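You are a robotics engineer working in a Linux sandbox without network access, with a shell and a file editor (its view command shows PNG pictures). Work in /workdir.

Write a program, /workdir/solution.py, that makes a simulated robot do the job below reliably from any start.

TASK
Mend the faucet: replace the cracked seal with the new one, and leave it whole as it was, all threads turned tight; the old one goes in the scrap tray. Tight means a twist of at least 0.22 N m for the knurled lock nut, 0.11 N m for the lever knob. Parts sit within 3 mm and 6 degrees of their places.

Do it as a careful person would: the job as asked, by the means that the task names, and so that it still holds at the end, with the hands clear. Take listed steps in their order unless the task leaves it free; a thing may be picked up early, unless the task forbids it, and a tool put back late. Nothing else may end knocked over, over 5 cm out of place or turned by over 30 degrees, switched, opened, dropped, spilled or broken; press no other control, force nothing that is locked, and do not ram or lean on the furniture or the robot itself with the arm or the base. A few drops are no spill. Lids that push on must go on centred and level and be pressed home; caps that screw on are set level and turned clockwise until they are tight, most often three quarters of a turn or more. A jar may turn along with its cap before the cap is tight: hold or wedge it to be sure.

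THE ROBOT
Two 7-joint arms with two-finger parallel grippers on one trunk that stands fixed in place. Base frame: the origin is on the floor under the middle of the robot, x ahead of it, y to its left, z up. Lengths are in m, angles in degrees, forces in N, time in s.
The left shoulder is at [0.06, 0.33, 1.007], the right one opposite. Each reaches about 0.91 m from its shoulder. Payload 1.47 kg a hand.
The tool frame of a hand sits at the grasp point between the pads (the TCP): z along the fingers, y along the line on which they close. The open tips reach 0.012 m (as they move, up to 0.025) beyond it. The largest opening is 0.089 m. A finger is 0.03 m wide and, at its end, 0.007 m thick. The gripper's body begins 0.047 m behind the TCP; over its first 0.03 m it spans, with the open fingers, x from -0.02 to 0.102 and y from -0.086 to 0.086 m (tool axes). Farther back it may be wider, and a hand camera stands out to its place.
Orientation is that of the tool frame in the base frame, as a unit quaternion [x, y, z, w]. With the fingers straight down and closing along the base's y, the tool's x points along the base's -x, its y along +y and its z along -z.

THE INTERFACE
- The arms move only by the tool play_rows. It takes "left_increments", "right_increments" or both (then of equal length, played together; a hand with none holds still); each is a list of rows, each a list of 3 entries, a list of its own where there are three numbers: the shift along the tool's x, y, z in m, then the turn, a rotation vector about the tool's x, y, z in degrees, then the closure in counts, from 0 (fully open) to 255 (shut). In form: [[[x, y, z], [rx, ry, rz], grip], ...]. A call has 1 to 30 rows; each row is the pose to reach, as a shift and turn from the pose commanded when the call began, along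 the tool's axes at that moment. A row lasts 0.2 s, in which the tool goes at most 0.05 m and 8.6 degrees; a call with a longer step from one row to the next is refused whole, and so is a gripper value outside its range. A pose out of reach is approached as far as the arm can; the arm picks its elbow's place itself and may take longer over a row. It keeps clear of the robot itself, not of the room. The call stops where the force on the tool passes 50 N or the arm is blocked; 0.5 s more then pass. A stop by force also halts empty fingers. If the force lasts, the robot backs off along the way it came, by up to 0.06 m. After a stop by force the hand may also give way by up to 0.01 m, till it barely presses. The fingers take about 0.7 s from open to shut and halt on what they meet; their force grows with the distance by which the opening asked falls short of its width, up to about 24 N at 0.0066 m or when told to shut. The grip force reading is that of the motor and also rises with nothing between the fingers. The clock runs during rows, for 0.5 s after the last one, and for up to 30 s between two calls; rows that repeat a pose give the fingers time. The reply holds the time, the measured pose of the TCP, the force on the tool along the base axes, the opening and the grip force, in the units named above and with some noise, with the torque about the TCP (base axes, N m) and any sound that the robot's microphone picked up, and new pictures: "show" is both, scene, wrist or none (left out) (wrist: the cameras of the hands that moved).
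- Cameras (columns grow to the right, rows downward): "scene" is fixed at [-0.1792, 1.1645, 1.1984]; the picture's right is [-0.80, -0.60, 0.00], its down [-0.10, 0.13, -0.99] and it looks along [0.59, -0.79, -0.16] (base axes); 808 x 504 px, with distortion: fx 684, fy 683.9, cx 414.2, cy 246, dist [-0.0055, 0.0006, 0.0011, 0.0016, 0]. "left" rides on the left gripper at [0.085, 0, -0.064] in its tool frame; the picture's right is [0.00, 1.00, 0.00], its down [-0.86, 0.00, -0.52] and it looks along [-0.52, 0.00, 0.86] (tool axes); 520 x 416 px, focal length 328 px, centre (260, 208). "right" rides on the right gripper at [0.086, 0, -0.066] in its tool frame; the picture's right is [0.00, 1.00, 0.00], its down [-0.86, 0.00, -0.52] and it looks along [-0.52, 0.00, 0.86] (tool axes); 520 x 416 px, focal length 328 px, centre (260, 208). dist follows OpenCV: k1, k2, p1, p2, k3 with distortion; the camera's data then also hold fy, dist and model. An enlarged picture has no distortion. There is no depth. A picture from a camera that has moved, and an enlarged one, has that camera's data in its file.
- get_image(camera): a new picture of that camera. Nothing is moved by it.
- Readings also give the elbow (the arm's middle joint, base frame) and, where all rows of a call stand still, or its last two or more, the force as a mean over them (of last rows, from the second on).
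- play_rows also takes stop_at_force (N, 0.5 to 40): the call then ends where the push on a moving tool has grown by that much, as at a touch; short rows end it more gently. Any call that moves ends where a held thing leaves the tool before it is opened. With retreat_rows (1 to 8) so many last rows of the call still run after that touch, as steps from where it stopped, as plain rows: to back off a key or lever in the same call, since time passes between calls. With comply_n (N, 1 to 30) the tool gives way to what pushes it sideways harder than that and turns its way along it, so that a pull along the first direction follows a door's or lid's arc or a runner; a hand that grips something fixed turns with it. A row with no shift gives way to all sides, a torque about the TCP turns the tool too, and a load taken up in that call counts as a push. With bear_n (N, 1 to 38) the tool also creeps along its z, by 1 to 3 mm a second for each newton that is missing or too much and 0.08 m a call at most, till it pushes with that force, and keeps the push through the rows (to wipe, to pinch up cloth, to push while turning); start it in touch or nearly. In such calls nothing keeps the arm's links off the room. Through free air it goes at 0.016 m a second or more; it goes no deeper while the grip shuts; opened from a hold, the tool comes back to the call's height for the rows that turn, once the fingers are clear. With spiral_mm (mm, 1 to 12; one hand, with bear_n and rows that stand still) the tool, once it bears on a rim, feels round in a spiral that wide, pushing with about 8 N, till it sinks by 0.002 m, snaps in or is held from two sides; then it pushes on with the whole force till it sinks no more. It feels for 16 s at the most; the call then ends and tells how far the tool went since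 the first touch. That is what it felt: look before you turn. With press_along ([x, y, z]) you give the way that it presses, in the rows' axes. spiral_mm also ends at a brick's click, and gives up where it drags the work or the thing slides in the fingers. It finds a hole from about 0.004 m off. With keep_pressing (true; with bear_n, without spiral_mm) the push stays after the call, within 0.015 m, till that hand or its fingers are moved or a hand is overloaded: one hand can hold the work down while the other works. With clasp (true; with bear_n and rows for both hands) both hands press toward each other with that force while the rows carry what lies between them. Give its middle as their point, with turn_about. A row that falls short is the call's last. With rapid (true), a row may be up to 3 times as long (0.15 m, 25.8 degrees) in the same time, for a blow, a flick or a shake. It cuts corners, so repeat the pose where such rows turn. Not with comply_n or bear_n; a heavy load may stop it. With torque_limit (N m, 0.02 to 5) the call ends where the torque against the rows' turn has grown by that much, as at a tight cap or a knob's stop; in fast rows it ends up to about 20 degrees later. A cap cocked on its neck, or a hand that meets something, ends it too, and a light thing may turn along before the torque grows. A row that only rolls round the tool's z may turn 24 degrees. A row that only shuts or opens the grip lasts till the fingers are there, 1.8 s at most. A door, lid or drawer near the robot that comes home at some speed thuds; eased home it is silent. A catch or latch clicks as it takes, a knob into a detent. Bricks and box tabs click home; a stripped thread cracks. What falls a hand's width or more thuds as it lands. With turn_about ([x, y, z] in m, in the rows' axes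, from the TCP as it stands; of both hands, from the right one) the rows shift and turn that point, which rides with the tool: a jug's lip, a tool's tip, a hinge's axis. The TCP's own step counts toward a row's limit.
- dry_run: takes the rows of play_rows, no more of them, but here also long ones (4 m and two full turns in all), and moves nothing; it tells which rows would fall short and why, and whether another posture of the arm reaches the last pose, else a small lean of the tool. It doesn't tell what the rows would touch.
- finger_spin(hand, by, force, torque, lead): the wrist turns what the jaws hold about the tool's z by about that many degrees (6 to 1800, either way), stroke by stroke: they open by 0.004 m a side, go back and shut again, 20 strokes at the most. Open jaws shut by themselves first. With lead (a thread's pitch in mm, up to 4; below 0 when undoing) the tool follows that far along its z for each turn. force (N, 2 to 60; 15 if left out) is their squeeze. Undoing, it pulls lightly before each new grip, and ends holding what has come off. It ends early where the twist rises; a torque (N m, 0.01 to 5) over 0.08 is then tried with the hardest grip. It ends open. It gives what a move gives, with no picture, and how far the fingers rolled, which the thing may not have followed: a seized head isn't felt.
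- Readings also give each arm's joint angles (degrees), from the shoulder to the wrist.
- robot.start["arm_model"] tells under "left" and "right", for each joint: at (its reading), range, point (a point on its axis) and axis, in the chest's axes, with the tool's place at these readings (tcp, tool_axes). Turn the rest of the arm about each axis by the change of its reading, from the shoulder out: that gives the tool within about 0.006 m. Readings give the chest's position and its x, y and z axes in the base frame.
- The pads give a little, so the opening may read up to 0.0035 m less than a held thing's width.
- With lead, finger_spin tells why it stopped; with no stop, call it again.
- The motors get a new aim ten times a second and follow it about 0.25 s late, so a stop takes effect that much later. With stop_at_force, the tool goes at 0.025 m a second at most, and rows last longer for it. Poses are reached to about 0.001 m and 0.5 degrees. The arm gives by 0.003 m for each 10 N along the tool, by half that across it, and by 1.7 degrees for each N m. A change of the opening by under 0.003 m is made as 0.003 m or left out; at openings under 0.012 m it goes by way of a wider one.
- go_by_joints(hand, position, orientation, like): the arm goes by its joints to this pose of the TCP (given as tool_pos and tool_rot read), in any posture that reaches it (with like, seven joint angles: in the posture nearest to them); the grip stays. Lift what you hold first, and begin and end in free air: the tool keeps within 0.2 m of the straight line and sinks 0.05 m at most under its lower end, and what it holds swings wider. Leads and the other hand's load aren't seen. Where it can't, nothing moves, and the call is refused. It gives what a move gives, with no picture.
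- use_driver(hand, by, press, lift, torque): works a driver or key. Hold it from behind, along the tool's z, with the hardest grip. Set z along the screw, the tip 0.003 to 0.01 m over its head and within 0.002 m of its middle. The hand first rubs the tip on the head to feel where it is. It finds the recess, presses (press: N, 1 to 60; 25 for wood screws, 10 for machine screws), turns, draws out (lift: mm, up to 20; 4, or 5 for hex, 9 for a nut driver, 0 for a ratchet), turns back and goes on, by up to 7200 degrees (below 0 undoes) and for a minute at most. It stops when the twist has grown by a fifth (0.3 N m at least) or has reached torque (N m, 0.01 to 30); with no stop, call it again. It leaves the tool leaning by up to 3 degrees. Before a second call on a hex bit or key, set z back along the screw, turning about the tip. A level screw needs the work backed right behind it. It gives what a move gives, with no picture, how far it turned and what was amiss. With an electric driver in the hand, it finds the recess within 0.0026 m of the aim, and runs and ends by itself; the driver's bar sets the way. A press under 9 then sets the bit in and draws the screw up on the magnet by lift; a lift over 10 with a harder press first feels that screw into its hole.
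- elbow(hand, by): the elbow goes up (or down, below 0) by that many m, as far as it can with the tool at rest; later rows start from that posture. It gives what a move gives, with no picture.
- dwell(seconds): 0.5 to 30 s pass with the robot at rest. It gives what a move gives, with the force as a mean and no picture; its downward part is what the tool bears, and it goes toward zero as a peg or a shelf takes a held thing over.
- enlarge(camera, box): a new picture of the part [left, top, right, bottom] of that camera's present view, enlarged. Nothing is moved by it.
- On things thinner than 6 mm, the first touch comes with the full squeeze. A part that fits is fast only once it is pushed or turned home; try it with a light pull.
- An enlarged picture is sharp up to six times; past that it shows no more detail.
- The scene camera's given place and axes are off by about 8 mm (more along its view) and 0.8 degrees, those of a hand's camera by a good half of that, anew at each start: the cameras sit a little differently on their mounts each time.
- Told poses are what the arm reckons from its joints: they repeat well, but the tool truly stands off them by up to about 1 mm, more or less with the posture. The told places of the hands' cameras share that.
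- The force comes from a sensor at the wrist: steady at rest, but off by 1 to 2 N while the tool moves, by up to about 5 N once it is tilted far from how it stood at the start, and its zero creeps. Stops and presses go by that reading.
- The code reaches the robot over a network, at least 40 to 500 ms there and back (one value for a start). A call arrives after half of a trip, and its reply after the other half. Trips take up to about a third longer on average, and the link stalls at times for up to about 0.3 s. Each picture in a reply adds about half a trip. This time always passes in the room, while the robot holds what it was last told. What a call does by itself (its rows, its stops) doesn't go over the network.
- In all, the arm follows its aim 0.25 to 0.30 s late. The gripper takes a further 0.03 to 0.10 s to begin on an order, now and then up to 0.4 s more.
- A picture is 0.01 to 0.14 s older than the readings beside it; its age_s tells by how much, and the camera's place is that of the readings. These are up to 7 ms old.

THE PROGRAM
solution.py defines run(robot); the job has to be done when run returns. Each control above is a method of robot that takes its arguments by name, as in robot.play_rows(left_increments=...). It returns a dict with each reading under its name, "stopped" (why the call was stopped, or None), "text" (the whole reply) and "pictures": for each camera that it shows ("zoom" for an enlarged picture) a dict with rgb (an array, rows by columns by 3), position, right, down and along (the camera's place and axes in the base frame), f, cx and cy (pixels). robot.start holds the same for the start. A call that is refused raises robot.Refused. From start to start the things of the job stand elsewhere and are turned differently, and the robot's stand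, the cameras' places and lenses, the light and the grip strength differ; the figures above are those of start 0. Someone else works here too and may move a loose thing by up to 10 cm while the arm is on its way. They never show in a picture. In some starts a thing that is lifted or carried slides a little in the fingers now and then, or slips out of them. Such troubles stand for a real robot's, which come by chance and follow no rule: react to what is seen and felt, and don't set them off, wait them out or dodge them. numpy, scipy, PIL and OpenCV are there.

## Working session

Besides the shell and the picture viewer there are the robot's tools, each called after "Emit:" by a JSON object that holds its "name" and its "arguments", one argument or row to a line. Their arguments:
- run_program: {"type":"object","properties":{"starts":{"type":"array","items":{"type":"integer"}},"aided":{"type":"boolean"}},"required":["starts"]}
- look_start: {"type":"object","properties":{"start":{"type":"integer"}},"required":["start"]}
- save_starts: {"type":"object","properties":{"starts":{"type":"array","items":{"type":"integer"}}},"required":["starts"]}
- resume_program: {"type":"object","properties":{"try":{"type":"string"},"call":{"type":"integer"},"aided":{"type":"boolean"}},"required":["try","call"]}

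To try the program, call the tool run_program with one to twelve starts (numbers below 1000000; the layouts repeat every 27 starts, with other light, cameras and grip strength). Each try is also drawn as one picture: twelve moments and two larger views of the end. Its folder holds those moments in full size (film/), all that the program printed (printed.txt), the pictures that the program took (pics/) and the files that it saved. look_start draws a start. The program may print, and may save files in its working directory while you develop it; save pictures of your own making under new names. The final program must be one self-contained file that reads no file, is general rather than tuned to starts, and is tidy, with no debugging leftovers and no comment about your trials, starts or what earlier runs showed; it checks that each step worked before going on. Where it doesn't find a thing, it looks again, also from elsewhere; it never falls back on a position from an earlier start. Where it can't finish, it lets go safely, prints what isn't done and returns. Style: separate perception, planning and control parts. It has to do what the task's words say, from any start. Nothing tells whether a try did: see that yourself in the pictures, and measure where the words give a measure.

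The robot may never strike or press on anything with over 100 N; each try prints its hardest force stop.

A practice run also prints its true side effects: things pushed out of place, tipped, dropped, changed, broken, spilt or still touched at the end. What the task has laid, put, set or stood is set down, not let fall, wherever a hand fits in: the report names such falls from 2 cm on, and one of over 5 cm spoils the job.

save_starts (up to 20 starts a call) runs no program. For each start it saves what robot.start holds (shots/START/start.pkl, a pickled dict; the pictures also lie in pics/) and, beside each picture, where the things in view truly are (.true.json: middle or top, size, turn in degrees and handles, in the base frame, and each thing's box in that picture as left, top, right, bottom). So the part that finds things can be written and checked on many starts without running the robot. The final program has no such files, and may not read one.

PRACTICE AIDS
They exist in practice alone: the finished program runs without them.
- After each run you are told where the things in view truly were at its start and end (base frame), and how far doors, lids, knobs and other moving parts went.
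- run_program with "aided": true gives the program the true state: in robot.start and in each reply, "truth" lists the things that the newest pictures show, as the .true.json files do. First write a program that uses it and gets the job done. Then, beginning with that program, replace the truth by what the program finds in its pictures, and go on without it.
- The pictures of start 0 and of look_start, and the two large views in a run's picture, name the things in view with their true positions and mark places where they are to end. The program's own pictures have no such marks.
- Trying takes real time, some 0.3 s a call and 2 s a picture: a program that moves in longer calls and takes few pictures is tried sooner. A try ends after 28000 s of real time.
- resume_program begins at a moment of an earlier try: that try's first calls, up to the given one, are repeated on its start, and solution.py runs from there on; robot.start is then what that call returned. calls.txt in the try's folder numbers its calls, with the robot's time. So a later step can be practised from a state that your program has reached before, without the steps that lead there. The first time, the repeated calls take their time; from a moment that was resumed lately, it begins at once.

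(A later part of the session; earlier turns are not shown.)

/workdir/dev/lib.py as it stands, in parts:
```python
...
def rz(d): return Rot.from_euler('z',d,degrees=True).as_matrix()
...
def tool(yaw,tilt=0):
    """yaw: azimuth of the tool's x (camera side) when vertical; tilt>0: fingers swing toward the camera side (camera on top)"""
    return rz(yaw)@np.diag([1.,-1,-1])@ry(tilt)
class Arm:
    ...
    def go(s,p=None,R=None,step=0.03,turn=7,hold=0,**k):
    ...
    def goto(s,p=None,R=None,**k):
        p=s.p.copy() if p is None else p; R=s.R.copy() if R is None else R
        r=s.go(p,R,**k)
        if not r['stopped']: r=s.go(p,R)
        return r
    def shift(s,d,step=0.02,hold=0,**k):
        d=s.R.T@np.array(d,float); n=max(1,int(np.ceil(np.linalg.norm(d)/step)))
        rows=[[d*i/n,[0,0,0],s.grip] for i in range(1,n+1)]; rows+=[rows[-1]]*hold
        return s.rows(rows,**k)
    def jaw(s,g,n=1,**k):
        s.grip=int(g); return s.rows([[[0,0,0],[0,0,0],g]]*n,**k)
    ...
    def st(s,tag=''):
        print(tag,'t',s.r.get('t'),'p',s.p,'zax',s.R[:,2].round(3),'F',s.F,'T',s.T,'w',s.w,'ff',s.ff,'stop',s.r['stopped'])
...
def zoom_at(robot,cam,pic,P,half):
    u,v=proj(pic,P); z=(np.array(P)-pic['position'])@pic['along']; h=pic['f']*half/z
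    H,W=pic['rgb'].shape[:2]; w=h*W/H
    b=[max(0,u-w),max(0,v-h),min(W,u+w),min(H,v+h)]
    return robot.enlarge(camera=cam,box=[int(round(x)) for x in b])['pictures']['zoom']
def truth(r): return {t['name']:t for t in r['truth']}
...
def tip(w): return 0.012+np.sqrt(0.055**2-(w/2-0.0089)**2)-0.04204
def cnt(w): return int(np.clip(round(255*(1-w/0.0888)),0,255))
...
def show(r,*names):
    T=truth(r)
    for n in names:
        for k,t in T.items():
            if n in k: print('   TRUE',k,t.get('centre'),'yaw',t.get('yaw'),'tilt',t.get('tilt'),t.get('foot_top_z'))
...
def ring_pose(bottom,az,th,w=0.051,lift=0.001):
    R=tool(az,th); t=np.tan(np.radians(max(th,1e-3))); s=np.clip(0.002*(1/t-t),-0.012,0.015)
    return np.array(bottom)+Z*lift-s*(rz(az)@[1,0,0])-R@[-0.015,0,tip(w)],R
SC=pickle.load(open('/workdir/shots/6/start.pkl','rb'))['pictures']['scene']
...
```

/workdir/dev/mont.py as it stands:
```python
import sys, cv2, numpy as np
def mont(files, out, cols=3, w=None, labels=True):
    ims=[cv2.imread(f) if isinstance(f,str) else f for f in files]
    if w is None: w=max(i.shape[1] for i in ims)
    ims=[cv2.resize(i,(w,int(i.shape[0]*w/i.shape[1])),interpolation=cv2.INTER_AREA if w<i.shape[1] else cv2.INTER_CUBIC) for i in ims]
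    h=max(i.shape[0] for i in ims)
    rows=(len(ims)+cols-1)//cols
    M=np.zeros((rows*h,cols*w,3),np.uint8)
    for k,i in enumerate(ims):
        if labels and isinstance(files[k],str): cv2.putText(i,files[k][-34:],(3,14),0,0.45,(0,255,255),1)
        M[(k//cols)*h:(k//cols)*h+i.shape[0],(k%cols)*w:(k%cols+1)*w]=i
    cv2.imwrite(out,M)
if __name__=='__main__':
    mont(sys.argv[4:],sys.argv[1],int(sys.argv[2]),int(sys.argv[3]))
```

View /workdir/dev/m.png

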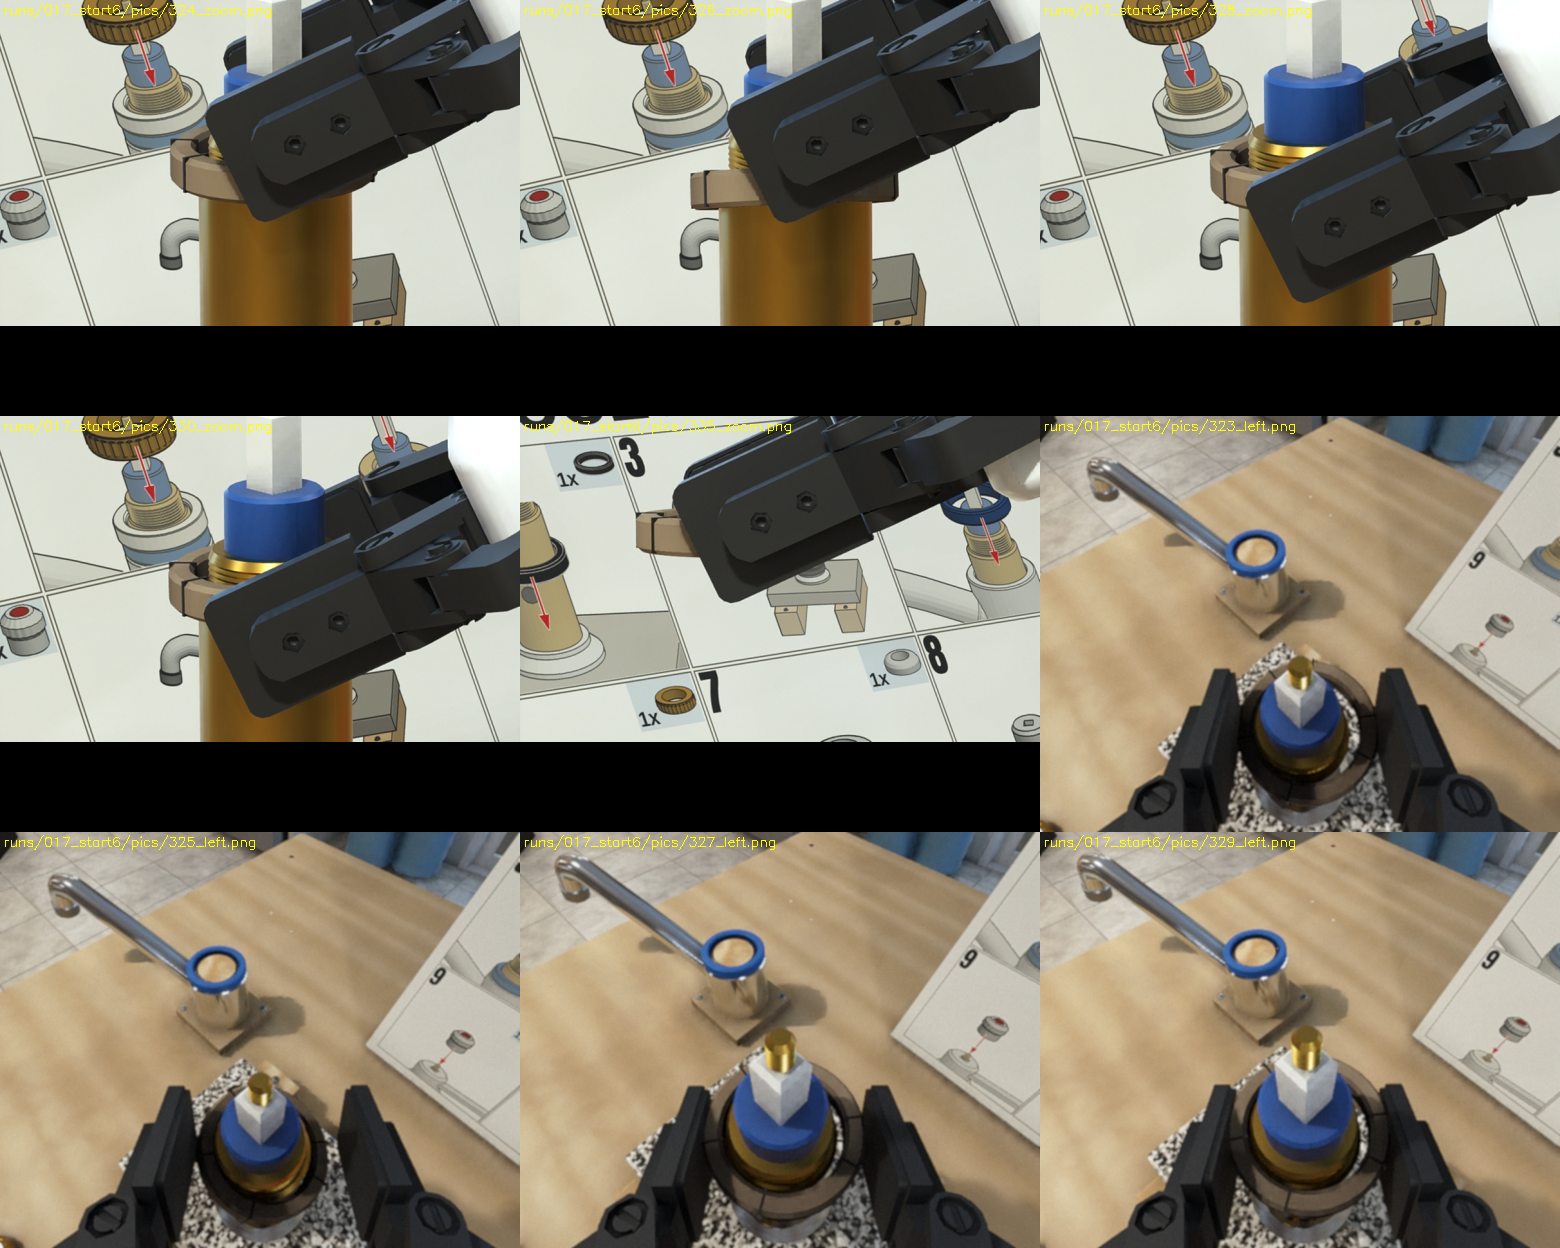

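```bash
cd /workdir
cat > solution.py <<'E'
import sys; sys.path.insert(0,'/workdir/dev')
from lib import *
def run(robot):
    L=Arm(robot,'left'); sc=SC
    c=np.array([.67,.16,0]); L.grip=cnt(0.064); L.jaw(cnt(0.056),2)
    f=rz(45)@[1,0,0]
    L.shift([0,0,-.003]); L.jaw(255,3); L.st('grip')
    r=L.shift([0,0,.081],step=0.005,stop_at_force=10)
    r=L.shift(-f*.006,step=0.001,stop_at_force=3,show='wrist'); show(r,'crack'); L.st('side')
    r=L.shift(-Z*.008,step=0.001,stop_at_force=2,show='wrist'); show(r,'crack'); L.st('down')
    r=L.jaw(cnt(.062),2,show='wrist'); show(r,'crack'); L.st('open'); zoom_at(robot,'scene',sc,c+Z*.89,0.04)
    R=tool(45,42); p=c-.0015*f+Z*.882-R@[.003,0,.003]
    L.goto(p,R,stop_at_force=8); L.st('deep'); print(p,L.q)
    r=L.jaw(255,3,show='wrist'); show(r,'crack'); L.st('grip2'); zoom_at(robot,'scene',sc,c+Z*.89,0.04)
    r=L.shift(f*.002+Z*.012,step=0.002,stop_at_force=10); r=L.shift([0,0,.11],step=0.01,show='wrist'); show(r,'crack'); L.st('off'); zoom_at(robot,'scene',sc,L.p-Z*.02,0.04)
    t=np.array([.612,-.07,0]); R=tool(0)
    L.go(t+Z*.98,R); L.goto(t+Z*.78,R,show='wrist'); print(L.q)
    r=L.shift(-Z*.02,step=0.002,stop_at_force=2,show='wrist'); show(r,'crack'); L.st('tray')
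    r=L.jaw(cnt(.056),2,show='wrist'); show(r,'crack'); r=L.shift(Z*.1,show='wrist'); show(r,'crack','tray')
    s=np.array([.603,.048,.741]); L.grip=cnt(.062); R=tool(90)
    L.go([*L.p[:2],.99]); L.go(s+Z*.25,R); L.goto(s+Z*.12,R,show='wrist'); L.goto(s+Z*tip(.038),R,stop_at_force=6); L.st('at new'); print(L.q)
    L.jaw(cnt(.038),3,show='wrist'); L.st('grip'); r=L.shift(Z*.24,show='wrist'); show(r,'new'); L.st('up')
    R=tool(45); L.goto(c+Z*.99,R,show='wrist'); r=L.goto(c+Z*(.899+tip(.038)),R,step=0.004,stop_at_force=3,show='wrist'); L.st('on thread'); r=robot.get_image(camera='left'); show(r,'new'); zoom_at(robot,'scene',sc,c+Z*.89,0.04)
    L.shift(f*.0035); r=L.jaw(cnt(.045),3,show='wrist'); show(r,'new'); L.st('45'); zoom_at(robot,'scene',sc,c+Z*.89,0.04)
    r=L.jaw(cnt(.062),3,show='wrist'); show(r,'new'); L.st('62'); zoom_at(robot,'scene',sc,c+Z*.89,0.04)
E
```

```text
(no output)
```

Emit:
{"name": "resume_program", "arguments": {
  "try": "012_start6",
  "call": 265,
  "aided": true
}}

```text
start 6: the program ran to its end; ended at 628 s after 40 calls; force stops 0; side effects: none; picture: runs/018_start6/film.png
truly, at the start (base frame, m): new seal middle [0.603, 0.048, 0.744], turned -57.0 degrees; swivel spout middle [0.641, 0.238, 0.868], turned -70.0 degrees; blue top seal middle [0.67, 0.16, 0.871], turned -90.0 degrees; glide ring middle [0.67, 0.16, 0.88], turned -90.0 degrees; dome cover middle [0.67, 0.16, 0.905], turned -90.0 degrees; faucet lever middle [0.67, 0.129, 0.923], turned -90.0 degrees; knurled lock nut middle [0.67, 0.16, 0.891], turned -90.0 degrees; lever knob middle [0.67, 0.16, 0.943], turned -90.0 degrees; cracked seal middle [0.67, 0.16, 0.812], turned -90.0 degrees; scrap tray top [0.612, -0.07, 0.743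], turned -13.0 degrees
truly, at the end (base frame, m): new seal middle [0.671, 0.16, 0.812], turned -98.0 degrees; swivel spout middle [0.741, 0.39, 0.802], turned -73.0 degrees; blue top seal middle [0.765, 0.31, 0.807], turned -109.0 degrees; glide ring middle [0.5, 0.339, 0.744], turned -89.0 degrees; dome cover middle [0.501, 0.179, 0.747], turned -90.0 degrees; faucet lever middle [0.5, -0.003, 0.751], turned -90.0 degrees; knurled lock nut middle [0.5, 0.26, 0.746], turned 1.0 degrees; lever knob middle [0.5, 0.1, 0.75], turned -177.0 degrees; cracked seal middle [0.604, -0.071, 0.748], turned -138.0 degrees; scrap tray top [0.612, -0.07, 0.743], turned -13.0 degrees; scrap tray middle [0.612, -0.07, 0.754], turned -13.0 degrees; faucet leaflet middle [0.922, -0.03, 0.873], turned -93.0 degrees
68, 0.897]
open t 563.2 p [0.6594 0.1494 0.9048] zax [ 0.637  0.643 -0.425] F [-1.9  0.9 -1.7] T [ 0.1  -0.31 -0.32] w 0.0616 ff 0.0 stop None
deep t 567.2 p [0.6654 0.1566 0.8816] zax [ 0.475  0.476 -0.74 ] F [-1.4  0.9 -1.5] T [-0.01 -0.28 -0.21] w 0.0616 ff 0.2 stop None
[0.6659 0.1559 0.8822] [ 22.2  29.5   5.6  99.5 -58.   52.7 109.7]
   TRUE cracked seal [0.669, 0.159, 0.882] yaw -89.0 tilt 17 [0.868, 0.897]
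grip2 t 569.0 p [0.6657 0.156  0.882 ] zax [ 0.479  0.471 -0.741] F [-0.7 -1.7  0.5] T [-0.04 -0.26 -0.19] w 0.0508 ff 27.7 stop None
   TRUE cracked seal [0.671, 0.162, 0.989] yaw -88.0 tilt 17 [0.974, 1.004]
off t 576.0 p [0.6667 0.1586 1.0036] zax [ 0.472  0.474 -0.743] F [-1.5  1.  -1.5] T [-0.02 -0.29 -0.21] w 0.0256 ff 25.8 stop None
[ 21.7  58.   24.4  64.1 -23.   62.6  46.5]
   TRUE cracked seal [0.606, -0.07, 0.759] yaw -132.0 tilt 25 [0.74, 0.778]
tray t 585.6 p [ 0.6119 -0.0694  0.7737] zax [-0.004 -0.    -1.   ] F [0.4 0.2 0.6] T [-0.06  0.02  0.  ] w 0.0256 ff 25.1 stop stopped in row 5 (left hand): the force on the tool changed by as much as was asked; the commanded pose now lies on the row's line, as far along as the tool got
   TRUE cracked seal [0.604, -0.071, 0.748] yaw -138.0 tilt 0 [0.744, 0.753]
   TRUE cracked seal [0.604, -0.071, 0.748] yaw -138.0 tilt 0 [0.744, 0.753]
   TRUE scrap tray [0.612, -0.07, 0.754] yaw -13.0 tilt 0 [0.74, 0.768]
at new t 605.3 p [0.6026 0.0484 0.7646] zax [-0.003 -0.006 -1.   ] F [-0.1 -0.2  0.5] T [ 0.02 -0.02  0.01] w 0.0616 ff 0.0 stop None
[ 17.6  42.3  11.9  91.7 -10.4  47.1 123.8]
grip t 607.1 p [0.6028 0.0482 0.7656] zax [-0.001 -0.007 -1.   ] F [ 0.4 -0.4  1.8] T [ 0.    0.03 -0.02] w 0.0388 ff 2.3 stop None
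   TRUE new seal [0.603, 0.047, 0.984] yaw -57.0 tilt 0 [0.979, 0.988]
up t 610.7 p [0.6028 0.0467 1.0048] zax [-0.006 -0.003 -1.   ] F [ 0.   0.2 -0.3] T [-0.03 -0.01  0.02] w 0.0388 ff 2.1 stop None
on thread t 620.5 p [0.6704 0.16   0.9238] zax [ 0.    -0.006 -1.   ] F [0.5 0.1 0.3] T [-0.01  0.06  0.01] w 0.0517 ff 27.8 stop None
   TRUE new seal [0.671, 0.16, 0.904] yaw -102.0 tilt 0 [0.899, 0.909]
   TRUE new seal [0.672, 0.162, 0.904] yaw -102.0 tilt 0 [0.899, 0.909]
45 t 624.6 p [0.6723 0.1629 0.9238] zax [ 0.    -0.006 -1.   ] F [0.1 0.  0.2] T [0. 0. 0.] w 0.0517 ff 28.1 stop None
   TRUE new seal [0.671, 0.16, 0.812] yaw -98.0 tilt 0 [0.808, 0.817]
62 t 627.3 p [0.6724 0.1629 0.9237] zax [-0.004  0.    -1.   ] F [ 0.2 -0.1  0.1] T [0.02 0.03 0.  ] w 0.0624 ff 0.1 stop None
```

```bash
cd /workdir; cut -c1-170 runs/018_start6/printed.txt | head -24; python3 dev/mont.py dev/m.png 3 480 runs/018_start6/pics/*zoom.png $(ls runs/018_start6/pics/*left.png | tail -12 | sed -n '1p;3p;4p;5p;7p;8p' )
```

```text
grip t 551.7 p [0.662  0.1518 0.8286] zax [ 0.636  0.645 -0.424] F [-1.9  0.9 -1.9] T [ 0.11 -0.33 -0.32] w 0.0504 ff 27.7 stop None
   TRUE cracked seal [0.668, 0.157, 0.893] yaw -90.0 tilt 0 [0.888, 0.897]
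side t 558.7 p [0.6599 0.1495 0.9087] zax [ 0.636  0.645 -0.424] F [-2.   1.2 -1.8] T [ 0.13 -0.36 -0.35] w 0.0504 ff 27.6 stop stopped in row 7 (left hand): the force on
   TRUE cracked seal [0.669, 0.158, 0.889] yaw -90.0 tilt 0 [0.884, 0.893]
down t 561.4 p [0.6602 0.1501 0.9046] zax [ 0.636  0.645 -0.424] F [-1.6  1.6 -1.3] T [ 0.08 -0.31 -0.35] w 0.0504 ff 27.4 stop stopped in row 7 (left hand): the force on
   TRUE cracked seal [0.669, 0.159, 0.882] yaw -89.0 tilt 17 [0.868, 0.897]
open t 563.2 p [0.6594 0.1494 0.9048] zax [ 0.637  0.643 -0.425] F [-1.9  0.9 -1.7] T [ 0.1  -0.31 -0.32] w 0.0616 ff 0.0 stop None
deep t 567.2 p [0.6654 0.1566 0.8816] zax [ 0.475  0.476 -0.74 ] F [-1.4  0.9 -1.5] T [-0.01 -0.28 -0.21] w 0.0616 ff 0.2 stop None
[0.6659 0.1559 0.8822] [ 22.2  29.5   5.6  99.5 -58.   52.7 109.7]
   TRUE cracked seal [0.669, 0.159, 0.882] yaw -89.0 tilt 17 [0.868, 0.897]
grip2 t 569.0 p [0.6657 0.156  0.882 ] zax [ 0.479  0.471 -0.741] F [-0.7 -1.7  0.5] T [-0.04 -0.26 -0.19] w 0.0508 ff 27.7 stop None
   TRUE cracked seal [0.671, 0.162, 0.989] yaw -88.0 tilt 17 [0.974, 1.004]
off t 576.0 p [0.6667 0.1586 1.0036] zax [ 0.472  0.474 -0.743] F [-1.5  1.  -1.5] T [-0.02 -0.29 -0.21] w 0.0256 ff 25.8 stop None
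[ 21.7  58.   24.4  64.1 -23.   62.6  46.5]
   TRUE cracked seal [0.606, -0.07, 0.759] yaw -132.0 tilt 25 [0.74, 0.778]
tray t 585.6 p [ 0.6119 -0.0694  0.7737] zax [-0.004 -0.    -1.   ] F [0.4 0.2 0.6] T [-0.06  0.02  0.  ] w 0.0256 ff 25.1 stop stopped in row 5 (left hand): the force on
   TRUE cracked seal [0.604, -0.071, 0.748] yaw -138.0 tilt 0 [0.744, 0.753]
   TRUE cracked seal [0.604, -0.071, 0.748] yaw -138.0 tilt 0 [0.744, 0.753]
   TRUE scrap tray [0.612, -0.07, 0.754] yaw -13.0 tilt 0 [0.74, 0.768]
at new t 605.3 p [0.6026 0.0484 0.7646] zax [-0.003 -0.006 -1.   ] F [-0.1 -0.2  0.5] T [ 0.02 -0.02  0.01] w 0.0616 ff 0.0 stop None
[ 17.6  42.3  11.9  91.7 -10.4  47.1 123.8]
grip t 607.1 p [0.6028 0.0482 0.7656] zax [-0.001 -0.007 -1.   ] F [ 0.4 -0.4  1.8] T [ 0.    0.03 -0.02] w 0.0388 ff 2.3 stop None
   TRUE new seal [0.603, 0.047, 0.984] yaw -57.0 tilt 0 [0.979, 0.988]
up t 610.7 p [0.6028 0.0467 1.0048] zax [-0.006 -0.003 -1.   ] F [ 0.   0.2 -0.3] T [-0.03 -0.01  0.02] w 0.0388 ff 2.1 stop None
```

View /workdir/dev/m.png

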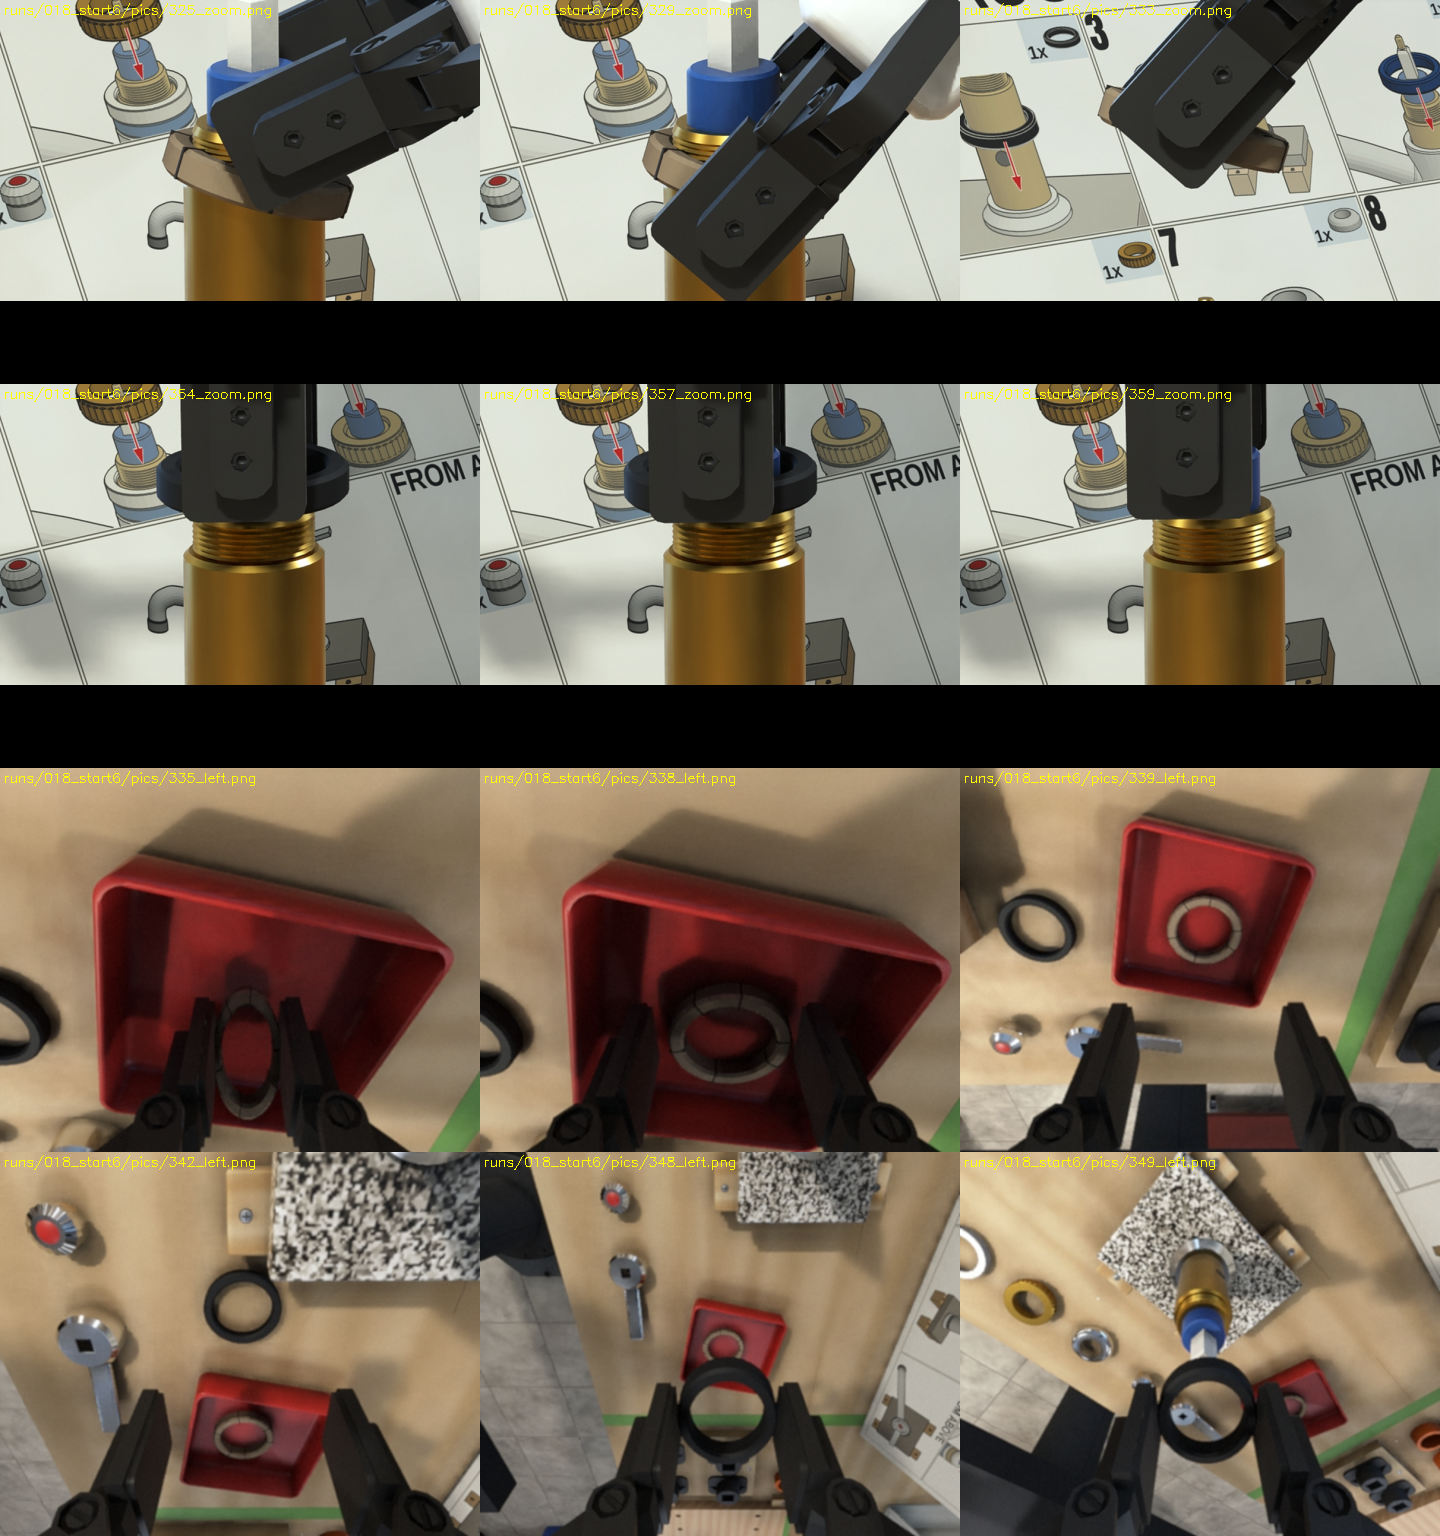

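```bash
cd /workdir
tail -12 runs/018_start6/calls.txt | cut -c1-150
cat > solution.py <<'E'
import sys; sys.path.insert(0,'/workdir/dev')
from lib import *
def run(robot):
    L=Arm(robot,'left'); sc=SC
    c=np.array([.67,.16,0]); L.grip=cnt(0.038)
    f=rz(45)@[1,0,0]
    L.shift(-Z*.010,step=.002,stop_at_force=4); L.st('lower')
    r=L.shift(f*.006,step=0.001,stop_at_force=2); L.st('side')
    r=L.shift(-Z*.008,step=0.001,stop_at_force=2,show='wrist'); show(r,'new'); L.st('down')
    r=L.jaw(cnt(.062),2,show='wrist'); show(r,'new')
    p65,R65=ring_pose(c,45,65,lift=-.001); off=R65.T@(c+Z*.0045-p65); print(off)
    R=tool(45,48); L.goto(c+.0015*f+Z*.882-R@off,R,stop_at_force=8); L.st('at ring'); print(L.q)
    r=L.jaw(255,3,show='wrist'); show(r,'new'); L.st('grip2'); zoom_at(robot,'scene',sc,c+Z*.89,0.04)
    L.shift(Z*.006); r=L.goto(c+Z*.895-R65@off,R65,show='wrist'); show(robot.get_image(camera='left'),'new')
    r=L.shift(-Z*.088,step=.004,stop_at_force=4,show='wrist'); show(r,'new'); L.st('seat')
    r=L.jaw(cnt(.062),2,show='wrist'); show(r,'new'); L.shift(-f*.04+Z*.03); L.shift(Z*.15)
    az=-73; u=rz(az)@[-1,0,0]; pg=np.array([.765,.31,0]); R=tool(az,22); p=pg+u*0.078+Z*(0.872-.065); L.grip=cnt(0.04)
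    L.go(L.p,tool(45,22)); L.go(p+Z*.2,R); L.goto(p+Z*.03,R,show='wrist'); print(L.q); L.go(p,R,step=0.002,stop_at_force=5); L.st('at spout')
    r=L.jaw(255,3,show='wrist'); L.st('grip'); show(r,'spout','blue')
    L.shift([0,0,.07],step=0.004,stop_at_force=15); r=L.shift([0,0,.135],show='wrist'); show(r,'spout','blue'); L.st('up')
    az=-70; u=rz(az)@[-1,0,0]; R=tool(az,22); p=c+u*0.078+Z*0.872
    r=L.goto(p+Z*.14,R); r=robot.get_image(camera='left'); show(r,'spout','blue')
    r=L.goto(p+Z*.078,R,step=.006,stop_at_force=6,show='wrist'); L.st('over shoulder'); zoom_at(robot,'scene',sc,c+Z*.9,0.06)
    r=L.shift(-Z*.085,step=0.003,stop_at_force=6,show='wrist'); L.st('on post'); show(r,'spout','blue'); print(p); zoom_at(robot,'scene',sc,c+Z*.86,0.06)
E
```

```text
294 610.7 s play_rows
295 613.3 s play_rows
296 614.8 s play_rows
297 619.1 s play_rows
298 620.5 s play_rows
299 621.0 s get_image
300 621.6 s enlarge
301 623.0 s play_rows
302 624.6 s play_rows
303 625.3 s enlarge
304 627.3 s play_rows
305 627.9 s enlarge
```

Emit:
{"name": "resume_program", "arguments": {
  "try": "018_start6",
  "call": 298,
  "aided": true
}}

```text
start 6: the program ran to its end; ended at 691 s after 32 calls; force stops 0; side effects: fc upper on the floor; picture: runs/019_start6/film.png
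truly, at the start (base frame, m): new seal middle [0.603, 0.048, 0.744], turned -57.0 degrees; swivel spout middle [0.641, 0.238, 0.868], turned -70.0 degrees; blue top seal middle [0.67, 0.16, 0.871], turned -90.0 degrees; glide ring middle [0.67, 0.16, 0.88], turned -90.0 degrees; dome cover middle [0.67, 0.16, 0.905], turned -90.0 degrees; faucet lever middle [0.67, 0.129, 0.923], turned -90.0 degrees; knurled lock nut middle [0.67, 0.16, 0.891], turned -90.0 degrees; lever knob middle [0.67, 0.16, 0.943], turned -90.0 degrees; cracked seal middle [0.67, 0.16, 0.812], turned -90.0 degrees; scrap tray top [0.612, -0.07, 0.743], turned -13.0 degrees
truly, at the end (base frame, m): new seal middle [0.671, 0.16, 0.812], turned -101.0 degrees; swivel spout middle [0.786, 0.228, 0.791], turned -26.0 degrees; glide ring middle [0.5, 0.339, 0.744], turned -89.0 degrees; dome cover middle [0.501, 0.179, 0.747], turned -90.0 degrees; faucet lever middle [0.5, -0.003, 0.751], turned -90.0 degrees; knurled lock nut middle [0.5, 0.26, 0.746], turned 1.0 degrees; lever knob middle [0.5, 0.1, 0.75], turned -177.0 degrees; cracked seal middle [0.604, -0.071, 0.748], turned -138.0 degrees; scrap tray top [0.612, -0.07, 0.743], turned -13.0 degrees; scrap tray middle [0.612, -0.07, 0.754], turned -13.0 degrees; faucet leaflet middle [0.922, -0.031, 0.873], turned -93.0 degrees
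] w 0.0517 ff 28.3 stop stopped in row 8 (left hand): the force on the tool changed by as much as was asked; the commanded pose now lies on the row's line, as far along as the tool got
   TRUE new seal [0.671, 0.161, 0.881] yaw -101.0 tilt 18 [0.866, 0.896]
[-0.0114  0.      0.017 ]
at ring t 633.1 p [0.6672 0.1571 0.9018] zax [ 0.532  0.521 -0.667] F [-1.1  0.9 -1.7] T [ 0.03 -0.27 -0.2 ] w 0.0624 ff 0.1 stop None
[ 28.7  28.2  -0.3 100.3 -61.3  54.  112.7]
   TRUE new seal [0.671, 0.161, 0.881] yaw -101.0 tilt 18 [0.866, 0.896]
grip2 t 634.9 p [0.6667 0.1574 0.9016] zax [ 0.525  0.527 -0.668] F [-3.6  1.8 -1. ] T [ 0.08 -0.21 -0.17] w 0.0517 ff 27.8 stop None
   TRUE new seal [0.671, 0.159, 0.895] yaw -102.0 tilt 1 [0.89, 0.899]
   TRUE new seal [0.671, 0.159, 0.887] yaw -102.0 tilt 1 [0.882, 0.892]
seat t 642.5 p [0.6625 0.1517 0.905 ] zax [ 0.639  0.645 -0.418] F [-2.3  1.1 -1.7] T [ 0.1  -0.31 -0.33] w 0.0517 ff 27.6 stop stopped in row 4 (left hand): the force on the tool changed by as much as was asked; the commanded pose now lies on the row's line, as far along as the tool got
   TRUE new seal [0.671, 0.16, 0.812] yaw -101.0 tilt 0 [0.808, 0.817]
[-20.5  50.1  14.9  68.9  12.4  60.1 -90.1]
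at spout t 663.5 p [0.7417 0.3838 0.8071] zax [ 0.107 -0.358 -0.928] F [0.4 0.3 0.4] T [-0.01  0.05  0.01] w 0.0405 ff 0.1 stop None
grip t 665.2 p [0.7418 0.3836 0.8068] zax [ 0.107 -0.358 -0.928] F [0.8 0.4 0.9] T [0.04 0.05 0.03] w 0.0204 ff 28.4 stop None
   TRUE swivel spout [0.74, 0.39, 0.802] yaw -73.0 tilt 1 [0.749, 0.855]
   TRUE blue top seal [0.765, 0.31, 0.807] yaw -109.0 tilt 1 [0.802, 0.812]
   TRUE swivel spout [0.739, 0.391, 0.981] yaw -73.0 tilt 0 [0.93, 1.032]
   TRUE blue top seal [0.764, 0.31, 0.984] yaw -107.0 tilt 0 [0.98, 0.989]
up t 672.4 p [0.7415 0.3844 1.0109] zax [ 0.104 -0.358 -0.928] F [ 0.2 -0.2 -3.5] T [0.04 0.03 0.  ] w 0.0204 ff 27.8 stop None
   TRUE swivel spout [0.786, 0.228, 0.791] yaw -26.0 tilt 90 [0.734, 0.847]
   TRUE blue top seal [0.556, 0.532, 0.759] yaw 88.0 tilt 76 [0.725, 0.794]
over shoulder t 682.0 p [0.6433 0.2329 0.9499] zax [ 0.129 -0.353 -0.926] F [ 0.3 -0.2  0.3] T [0.07 0.04 0.01] w 0.0 ff 19.9 stop None
on post t 689.5 p [0.644  0.2336 0.8651] zax [ 0.129 -0.353 -0.926] F [-0.1  0.1  0.3] T [ 0.02 -0.01  0.02] w 0.0 ff 20.1 stop None
   TRUE swivel spout [0.786, 0.228, 0.791] yaw -26.0 tilt 90 [0.734, 0.847]
   TRUE blue top seal [1.588, 2.216, 0.026] yaw 55.0 tilt 90 [-0.001, 0.052]
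[0.6433 0.2333 0.872 ]
```

```bash
cd /workdir; cut -c1-170 runs/019_start6/printed.txt | head -20; python3 dev/mont.py dev/m.png 3 480 runs/019_start6/pics/*zoom.png $(ls runs/019_start6/pics/*left.png | tail -7 | sed -n '1p;2p;3p;5p;6p;7p' )
```

```text
lower t 622.5 p [0.6699 0.1599 0.9134] zax [ 0.    -0.006 -1.   ] F [0.  0.1 0.2] T [-0.02 -0.01  0.  ] w 0.0517 ff 28.0 stop None
side t 624.9 p [0.6728 0.1622 0.9138] zax [ 0.    -0.006 -1.   ] F [-0.1 -0.5  0.1] T [-0.01  0.09  0.  ] w 0.0517 ff 28.3 stop stopped in row 6 (left hand): the force on
   TRUE new seal [0.672, 0.162, 0.889] yaw -102.0 tilt 0 [0.884, 0.894]
down t 627.4 p [0.6724 0.1622 0.9087] zax [-0.001 -0.007 -1.   ] F [-0.2 -0.2  0.1] T [-0.02  0.04  0.  ] w 0.0517 ff 28.3 stop stopped in row 8 (left hand): the force on
   TRUE new seal [0.671, 0.161, 0.881] yaw -101.0 tilt 18 [0.866, 0.896]
[-0.0114  0.      0.017 ]
at ring t 633.1 p [0.6672 0.1571 0.9018] zax [ 0.532  0.521 -0.667] F [-1.1  0.9 -1.7] T [ 0.03 -0.27 -0.2 ] w 0.0624 ff 0.1 stop None
[ 28.7  28.2  -0.3 100.3 -61.3  54.  112.7]
   TRUE new seal [0.671, 0.161, 0.881] yaw -101.0 tilt 18 [0.866, 0.896]
grip2 t 634.9 p [0.6667 0.1574 0.9016] zax [ 0.525  0.527 -0.668] F [-3.6  1.8 -1. ] T [ 0.08 -0.21 -0.17] w 0.0517 ff 27.8 stop None
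   TRUE new seal [0.671, 0.159, 0.895] yaw -102.0 tilt 1 [0.89, 0.899]
   TRUE new seal [0.671, 0.159, 0.887] yaw -102.0 tilt 1 [0.882, 0.892]
seat t 642.5 p [0.6625 0.1517 0.905 ] zax [ 0.639  0.645 -0.418] F [-2.3  1.1 -1.7] T [ 0.1  -0.31 -0.33] w 0.0517 ff 27.6 stop stopped in row 4 (left hand): the force on
   TRUE new seal [0.671, 0.16, 0.812] yaw -101.0 tilt 0 [0.808, 0.817]
[-20.5  50.1  14.9  68.9  12.4  60.1 -90.1]
at spout t 663.5 p [0.7417 0.3838 0.8071] zax [ 0.107 -0.358 -0.928] F [0.4 0.3 0.4] T [-0.01  0.05  0.01] w 0.0405 ff 0.1 stop None
grip t 665.2 p [0.7418 0.3836 0.8068] zax [ 0.107 -0.358 -0.928] F [0.8 0.4 0.9] T [0.04 0.05 0.03] w 0.0204 ff 28.4 stop None
   TRUE swivel spout [0.74, 0.39, 0.802] yaw -73.0 tilt 1 [0.749, 0.855]
   TRUE blue top seal [0.765, 0.31, 0.807] yaw -109.0 tilt 1 [0.802, 0.812]
   TRUE swivel spout [0.739, 0.391, 0.981] yaw -73.0 tilt 0 [0.93, 1.032]
```

View /workdir/dev/m.png

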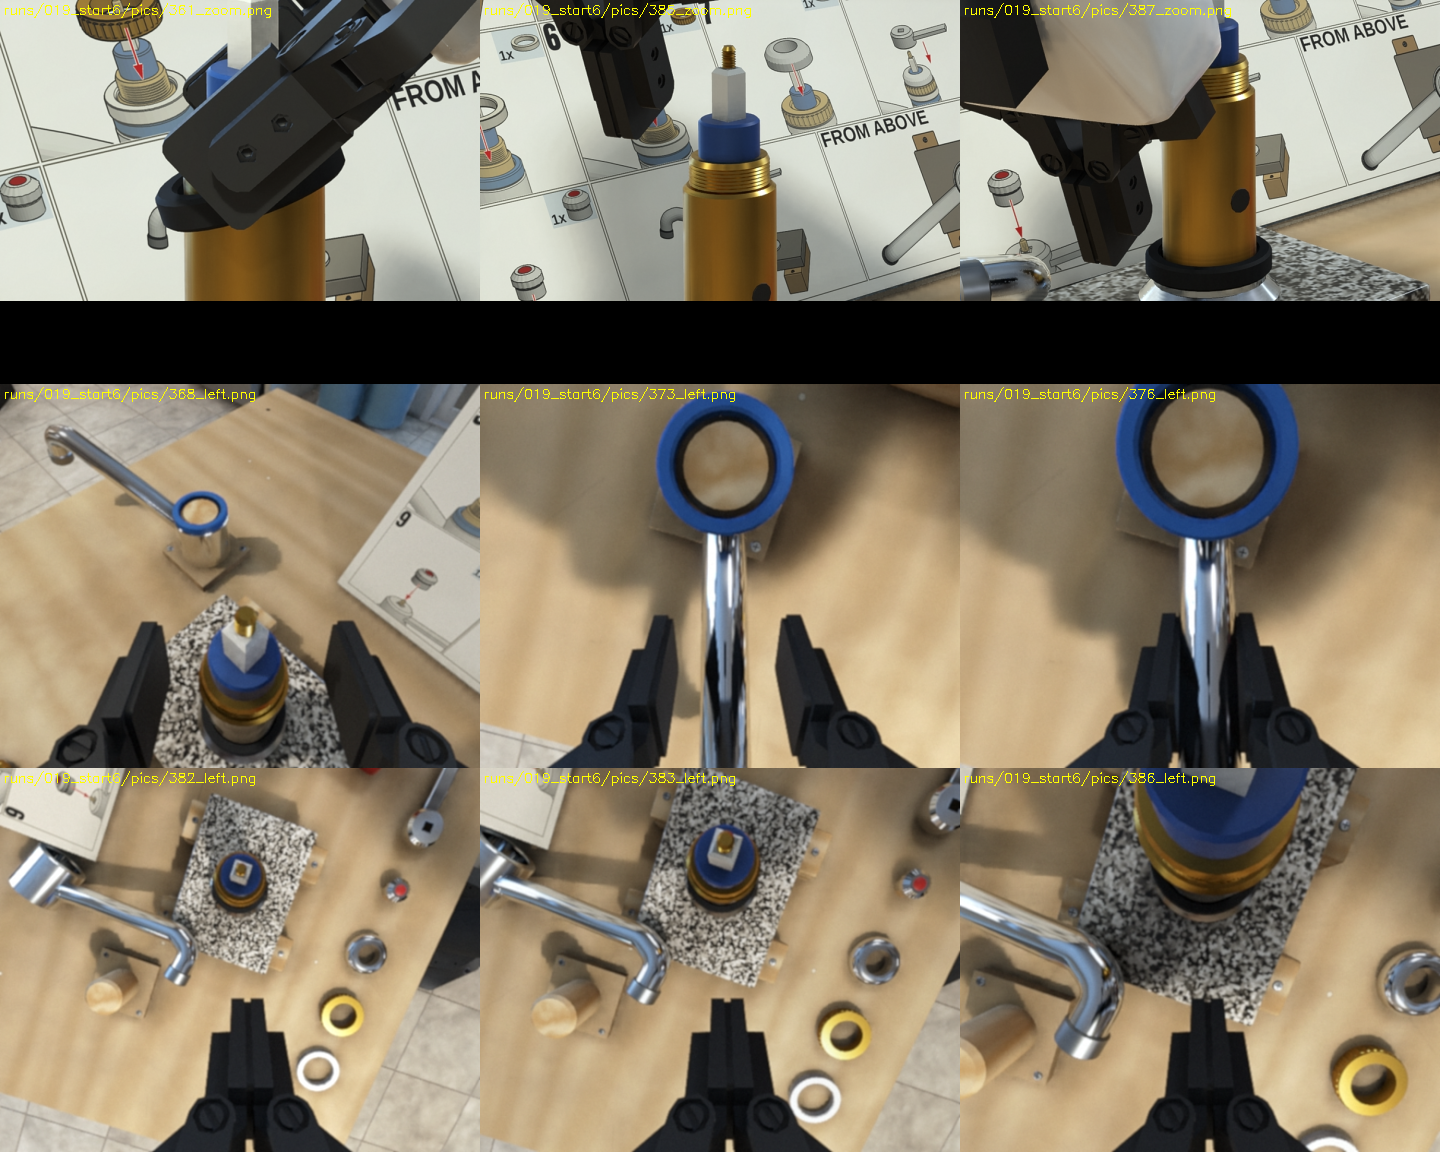

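```bash
cd /workdir; ls runs/019_start6/pics/*.png | tr '\n' ' '; tail -22 runs/019_start6/calls.txt | tr '\n' ';'; grep -A3 -E "^(up|over peg|on peg|grip)" runs/010_start6/printed.txt | tail -14 | cut -c1-150
cat > solution.py <<'E'
import sys; sys.path.insert(0,'/workdir/dev')
from lib import *
def run(robot):
    L=Arm(robot,'left'); sc=SC; L.grip=255; L.st('s')
    for k in range(10):
        r=L.shift([0,0,.007],step=0.004,stop_at_force=15,show='wrist'); T=truth(r)['swivel spout']; print(k,L.p,L.F,L.T,T['centre'],T['tilt'],round(T['centre'][2]-L.p[2],4))
    for k in range(5):
        r=L.shift([0,0,.02],show='wrist'); T=truth(r)['swivel spout']; print(k,L.p,L.F,L.T,T['centre'],T['tilt'],round(T['centre'][2]-L.p[2],4))
E
```

```text
runs/019_start6/pics/356_left.png runs/019_start6/pics/357_left.png runs/019_start6/pics/360_left.png runs/019_start6/pics/361_zoom.png runs/019_start6/pics/363_left.png runs/019_start6/pics/366_left.png runs/019_start6/pics/367_left.png runs/019_start6/pics/368_left.png runs/019_start6/pics/373_left.png runs/019_start6/pics/376_left.png runs/019_start6/pics/378_left.png runs/019_start6/pics/382_left.png runs/019_start6/pics/383_left.png runs/019_start6/pics/385_zoom.png runs/019_start6/pics/386_left.png runs/019_start6/pics/387_zoom.png 309 640.1 s play_rows;310 640.5 s get_image;311 642.5 s play_rows;312 644.3 s play_rows;313 646.1 s play_rows;314 648.7 s play_rows;315 651.1 s play_rows;316 655.5 s play_rows;317 657.9 s play_rows;318 659.3 s play_rows;319 663.5 s play_rows;320 665.2 s play_rows;321 670.0 s play_rows;322 672.4 s play_rows;323 675.0 s play_rows;324 676.5 s play_rows;325 677.0 s get_image;326 680.6 s play_rows;327 682.0 s play_rows;328 682.5 s enlarge;329 689.5 s play_rows;330 690.1 s enlarge;  expected 0.7640679648422388
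--
grip t 460.9 p [0.6692 0.1603 0.8964] zax [ 0.253 -0.435 -0.864] F [-0.5  0.2  0.6] T [ 0.05 -0.02  0.03] w 0.0517 ff 27.5 stop None
   TRUE swivel spout [0.647, 0.241, 0.866] yaw -75.0 tilt 2 [0.812, 0.92]
   TRUE blue top seal [0.672, 0.159, 0.892] yaw -108.0 tilt 17 [0.879, 0.905]
lift t 466.0 p [0.6696 0.1606 0.9789] zax [ 0.254 -0.433 -0.865] F [-0.2 -0.1  0.5] T [0.06 0.   0.03] w 0.0 ff 7.8 stop stopped in row 21 (left hand)
--
grip t 494.7 p [0.6435 0.2327 0.8721] zax [ 0.131 -0.36  -0.924] F [-1.   0.6  1.3] T [-0.07  0.07 -0.02] w 0.0204 ff 28.3 stop None
   TRUE swivel spout [0.641, 0.238, 1.006] yaw -70.0 tilt 1 [0.954, 1.058]
   TRUE cracked seal [0.67, 0.16, 0.812] yaw -90.0 tilt 0 [0.808, 0.817]
up t 501.3 p [0.6434 0.2321 1.0112] zax [ 0.132 -0.356 -0.925] F [-0.1 -0.5 -2.6] T [0.11 0.   0.03] w 0.0204 ff 28.0 stop None
over peg t 508.3 p [0.7385 0.3829 0.8729] zax [ 0.131 -0.35  -0.927] F [ 0.1 -0.2 -2.8] T [0.06 0.03 0.  ] w 0.0204 ff 27.2 stop None
on peg t 513.3 p [0.7381 0.3826 0.8187] zax [ 0.133 -0.349 -0.928] F [ 0.2 -0.1 -2.6] T [0.06 0.03 0.  ] w 0.0204 ff 28.1 stop stopped in row 20 (left
   TRUE swivel spout [0.736, 0.389, 0.813] yaw -70.0 tilt 1 [0.76, 0.866]
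```

Emit:
{"name": "resume_program", "arguments": {
  "try": "019_start6",
  "call": 320,
  "aided": true
}}

```text
start 6: the program ran to its end; ended at 690 s after 15 calls; force stops 0; side effects: fc spout is still touched; picture: runs/020_start6/film.png
truly, at the start (base frame, m): new seal middle [0.603, 0.048, 0.744], turned -57.0 degrees; swivel spout middle [0.641, 0.238, 0.868], turned -70.0 degrees; blue top seal middle [0.67, 0.16, 0.871], turned -90.0 degrees; glide ring middle [0.67, 0.16, 0.88], turned -90.0 degrees; dome cover middle [0.67, 0.16, 0.905], turned -90.0 degrees; faucet lever middle [0.67, 0.129, 0.923], turned -90.0 degrees; knurled lock nut middle [0.67, 0.16, 0.891], turned -90.0 degrees; lever knob middle [0.67, 0.16, 0.943], turned -90.0 degrees; cracked seal middle [0.67, 0.16, 0.812], turned -90.0 degrees; scrap tray top [0.612, -0.07, 0.743], turned -13.0 degrees
truly, at the end (base frame, m): new seal middle [0.671, 0.16, 0.812], turned -101.0 degrees; swivel spout middle [0.74, 0.391, 0.972], turned -73.0 degrees; blue top seal middle [0.765, 0.311, 0.977], turned -109.0 degrees; glide ring middle [0.5, 0.339, 0.744], turned -89.0 degrees; dome cover middle [0.501, 0.179, 0.747], turned -90.0 degrees; faucet lever middle [0.5, -0.003, 0.751], turned -90.0 degrees; knurled lock nut middle [0.5, 0.26, 0.746], turned 1.0 degrees; lever knob middle [0.5, 0.1, 0.75], turned -177.0 degrees; cracked seal middle [0.604, -0.071, 0.748], turned -138.0 degrees; scrap tray top [0.612, -0.07, 0.743], turned -13.0 degrees
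s t 665.2 p [0.7419 0.3837 0.8069] zax [ 0.107 -0.358 -0.928] F [0.8 0.4 0.9] T [0.04 0.05 0.03] w 0.0204 ff 27.5 stop None
0 [0.742  0.3839 0.8132] [ 0.4  0.3 -2.7] [-0.02  0.06 -0.04] [0.74, 0.39, 0.808] 1 -0.0052
1 [0.742  0.3836 0.8207] [-0.2  0.  -2.8] [ 0.06 -0.01  0.01] [0.74, 0.39, 0.816] 1 -0.0047
2 [0.7417 0.384  0.8276] [ 0.9 -0.8 -2.9] [0.09 0.03 0.05] [0.74, 0.39, 0.823] 1 -0.0046
3 [0.7422 0.3839 0.8346] [ 0.2 -0.1 -2.7] [0.05 0.   0.02] [0.74, 0.39, 0.829] 1 -0.0056
4 [0.7426 0.3838 0.8423] [ 0.1 -0.1 -2.6] [0.06 0.03 0.  ] [0.741, 0.39, 0.837] 1 -0.0053
5 [0.7418 0.3844 0.8487] [ 0.4 -0.4 -2.5] [0.07 0.03 0.02] [0.74, 0.391, 0.844] 1 -0.0047
6 [0.7419 0.3839 0.8557] [ 0.4  0.  -2.7] [ 0.04  0.06 -0.01] [0.74, 0.39, 0.851] 1 -0.0047
7 [0.7419 0.3835 0.8634] [-0.1 -0.1 -2.9] [ 0.04 -0.01  0.02] [0.74, 0.39, 0.858] 1 -0.0054
8 [0.7419 0.3836 0.8698] [ 0.3 -0.1 -2.6] [ 0.06  0.05 -0.01] [0.74, 0.39, 0.865] 1 -0.0048
9 [0.7422 0.3841 0.877 ] [ 0.1  0.2 -2.9] [0.   0.01 0.  ] [0.74, 0.391, 0.872] 1 -0.005
0 [0.7419 0.3844 0.8973] [ 0.2  0.3 -2.7] [0.01 0.02 0.  ] [0.74, 0.391, 0.892] 1 -0.0053
1 [0.7421 0.3837 0.9166] [ 0.2 -0.1 -3.1] [0.04 0.02 0.  ] [0.74, 0.39, 0.912] 1 -0.0046
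2 [0.7422 0.384  0.9369] [ 0.2  0.1 -3. ] [ 0.03  0.03 -0.01] [0.74, 0.391, 0.932] 1 -0.0049
3 [0.7419 0.3843 0.9577] [ 0.   0.2 -2.1] [0.05 0.   0.03] [0.74, 0.391, 0.953] 1 -0.0047
4 [0.7419 0.3842 0.9772] [ 0.1  0.4 -2.6] [0. 0. 0.] [0.74, 0.391, 0.972] 1 -0.0052
```

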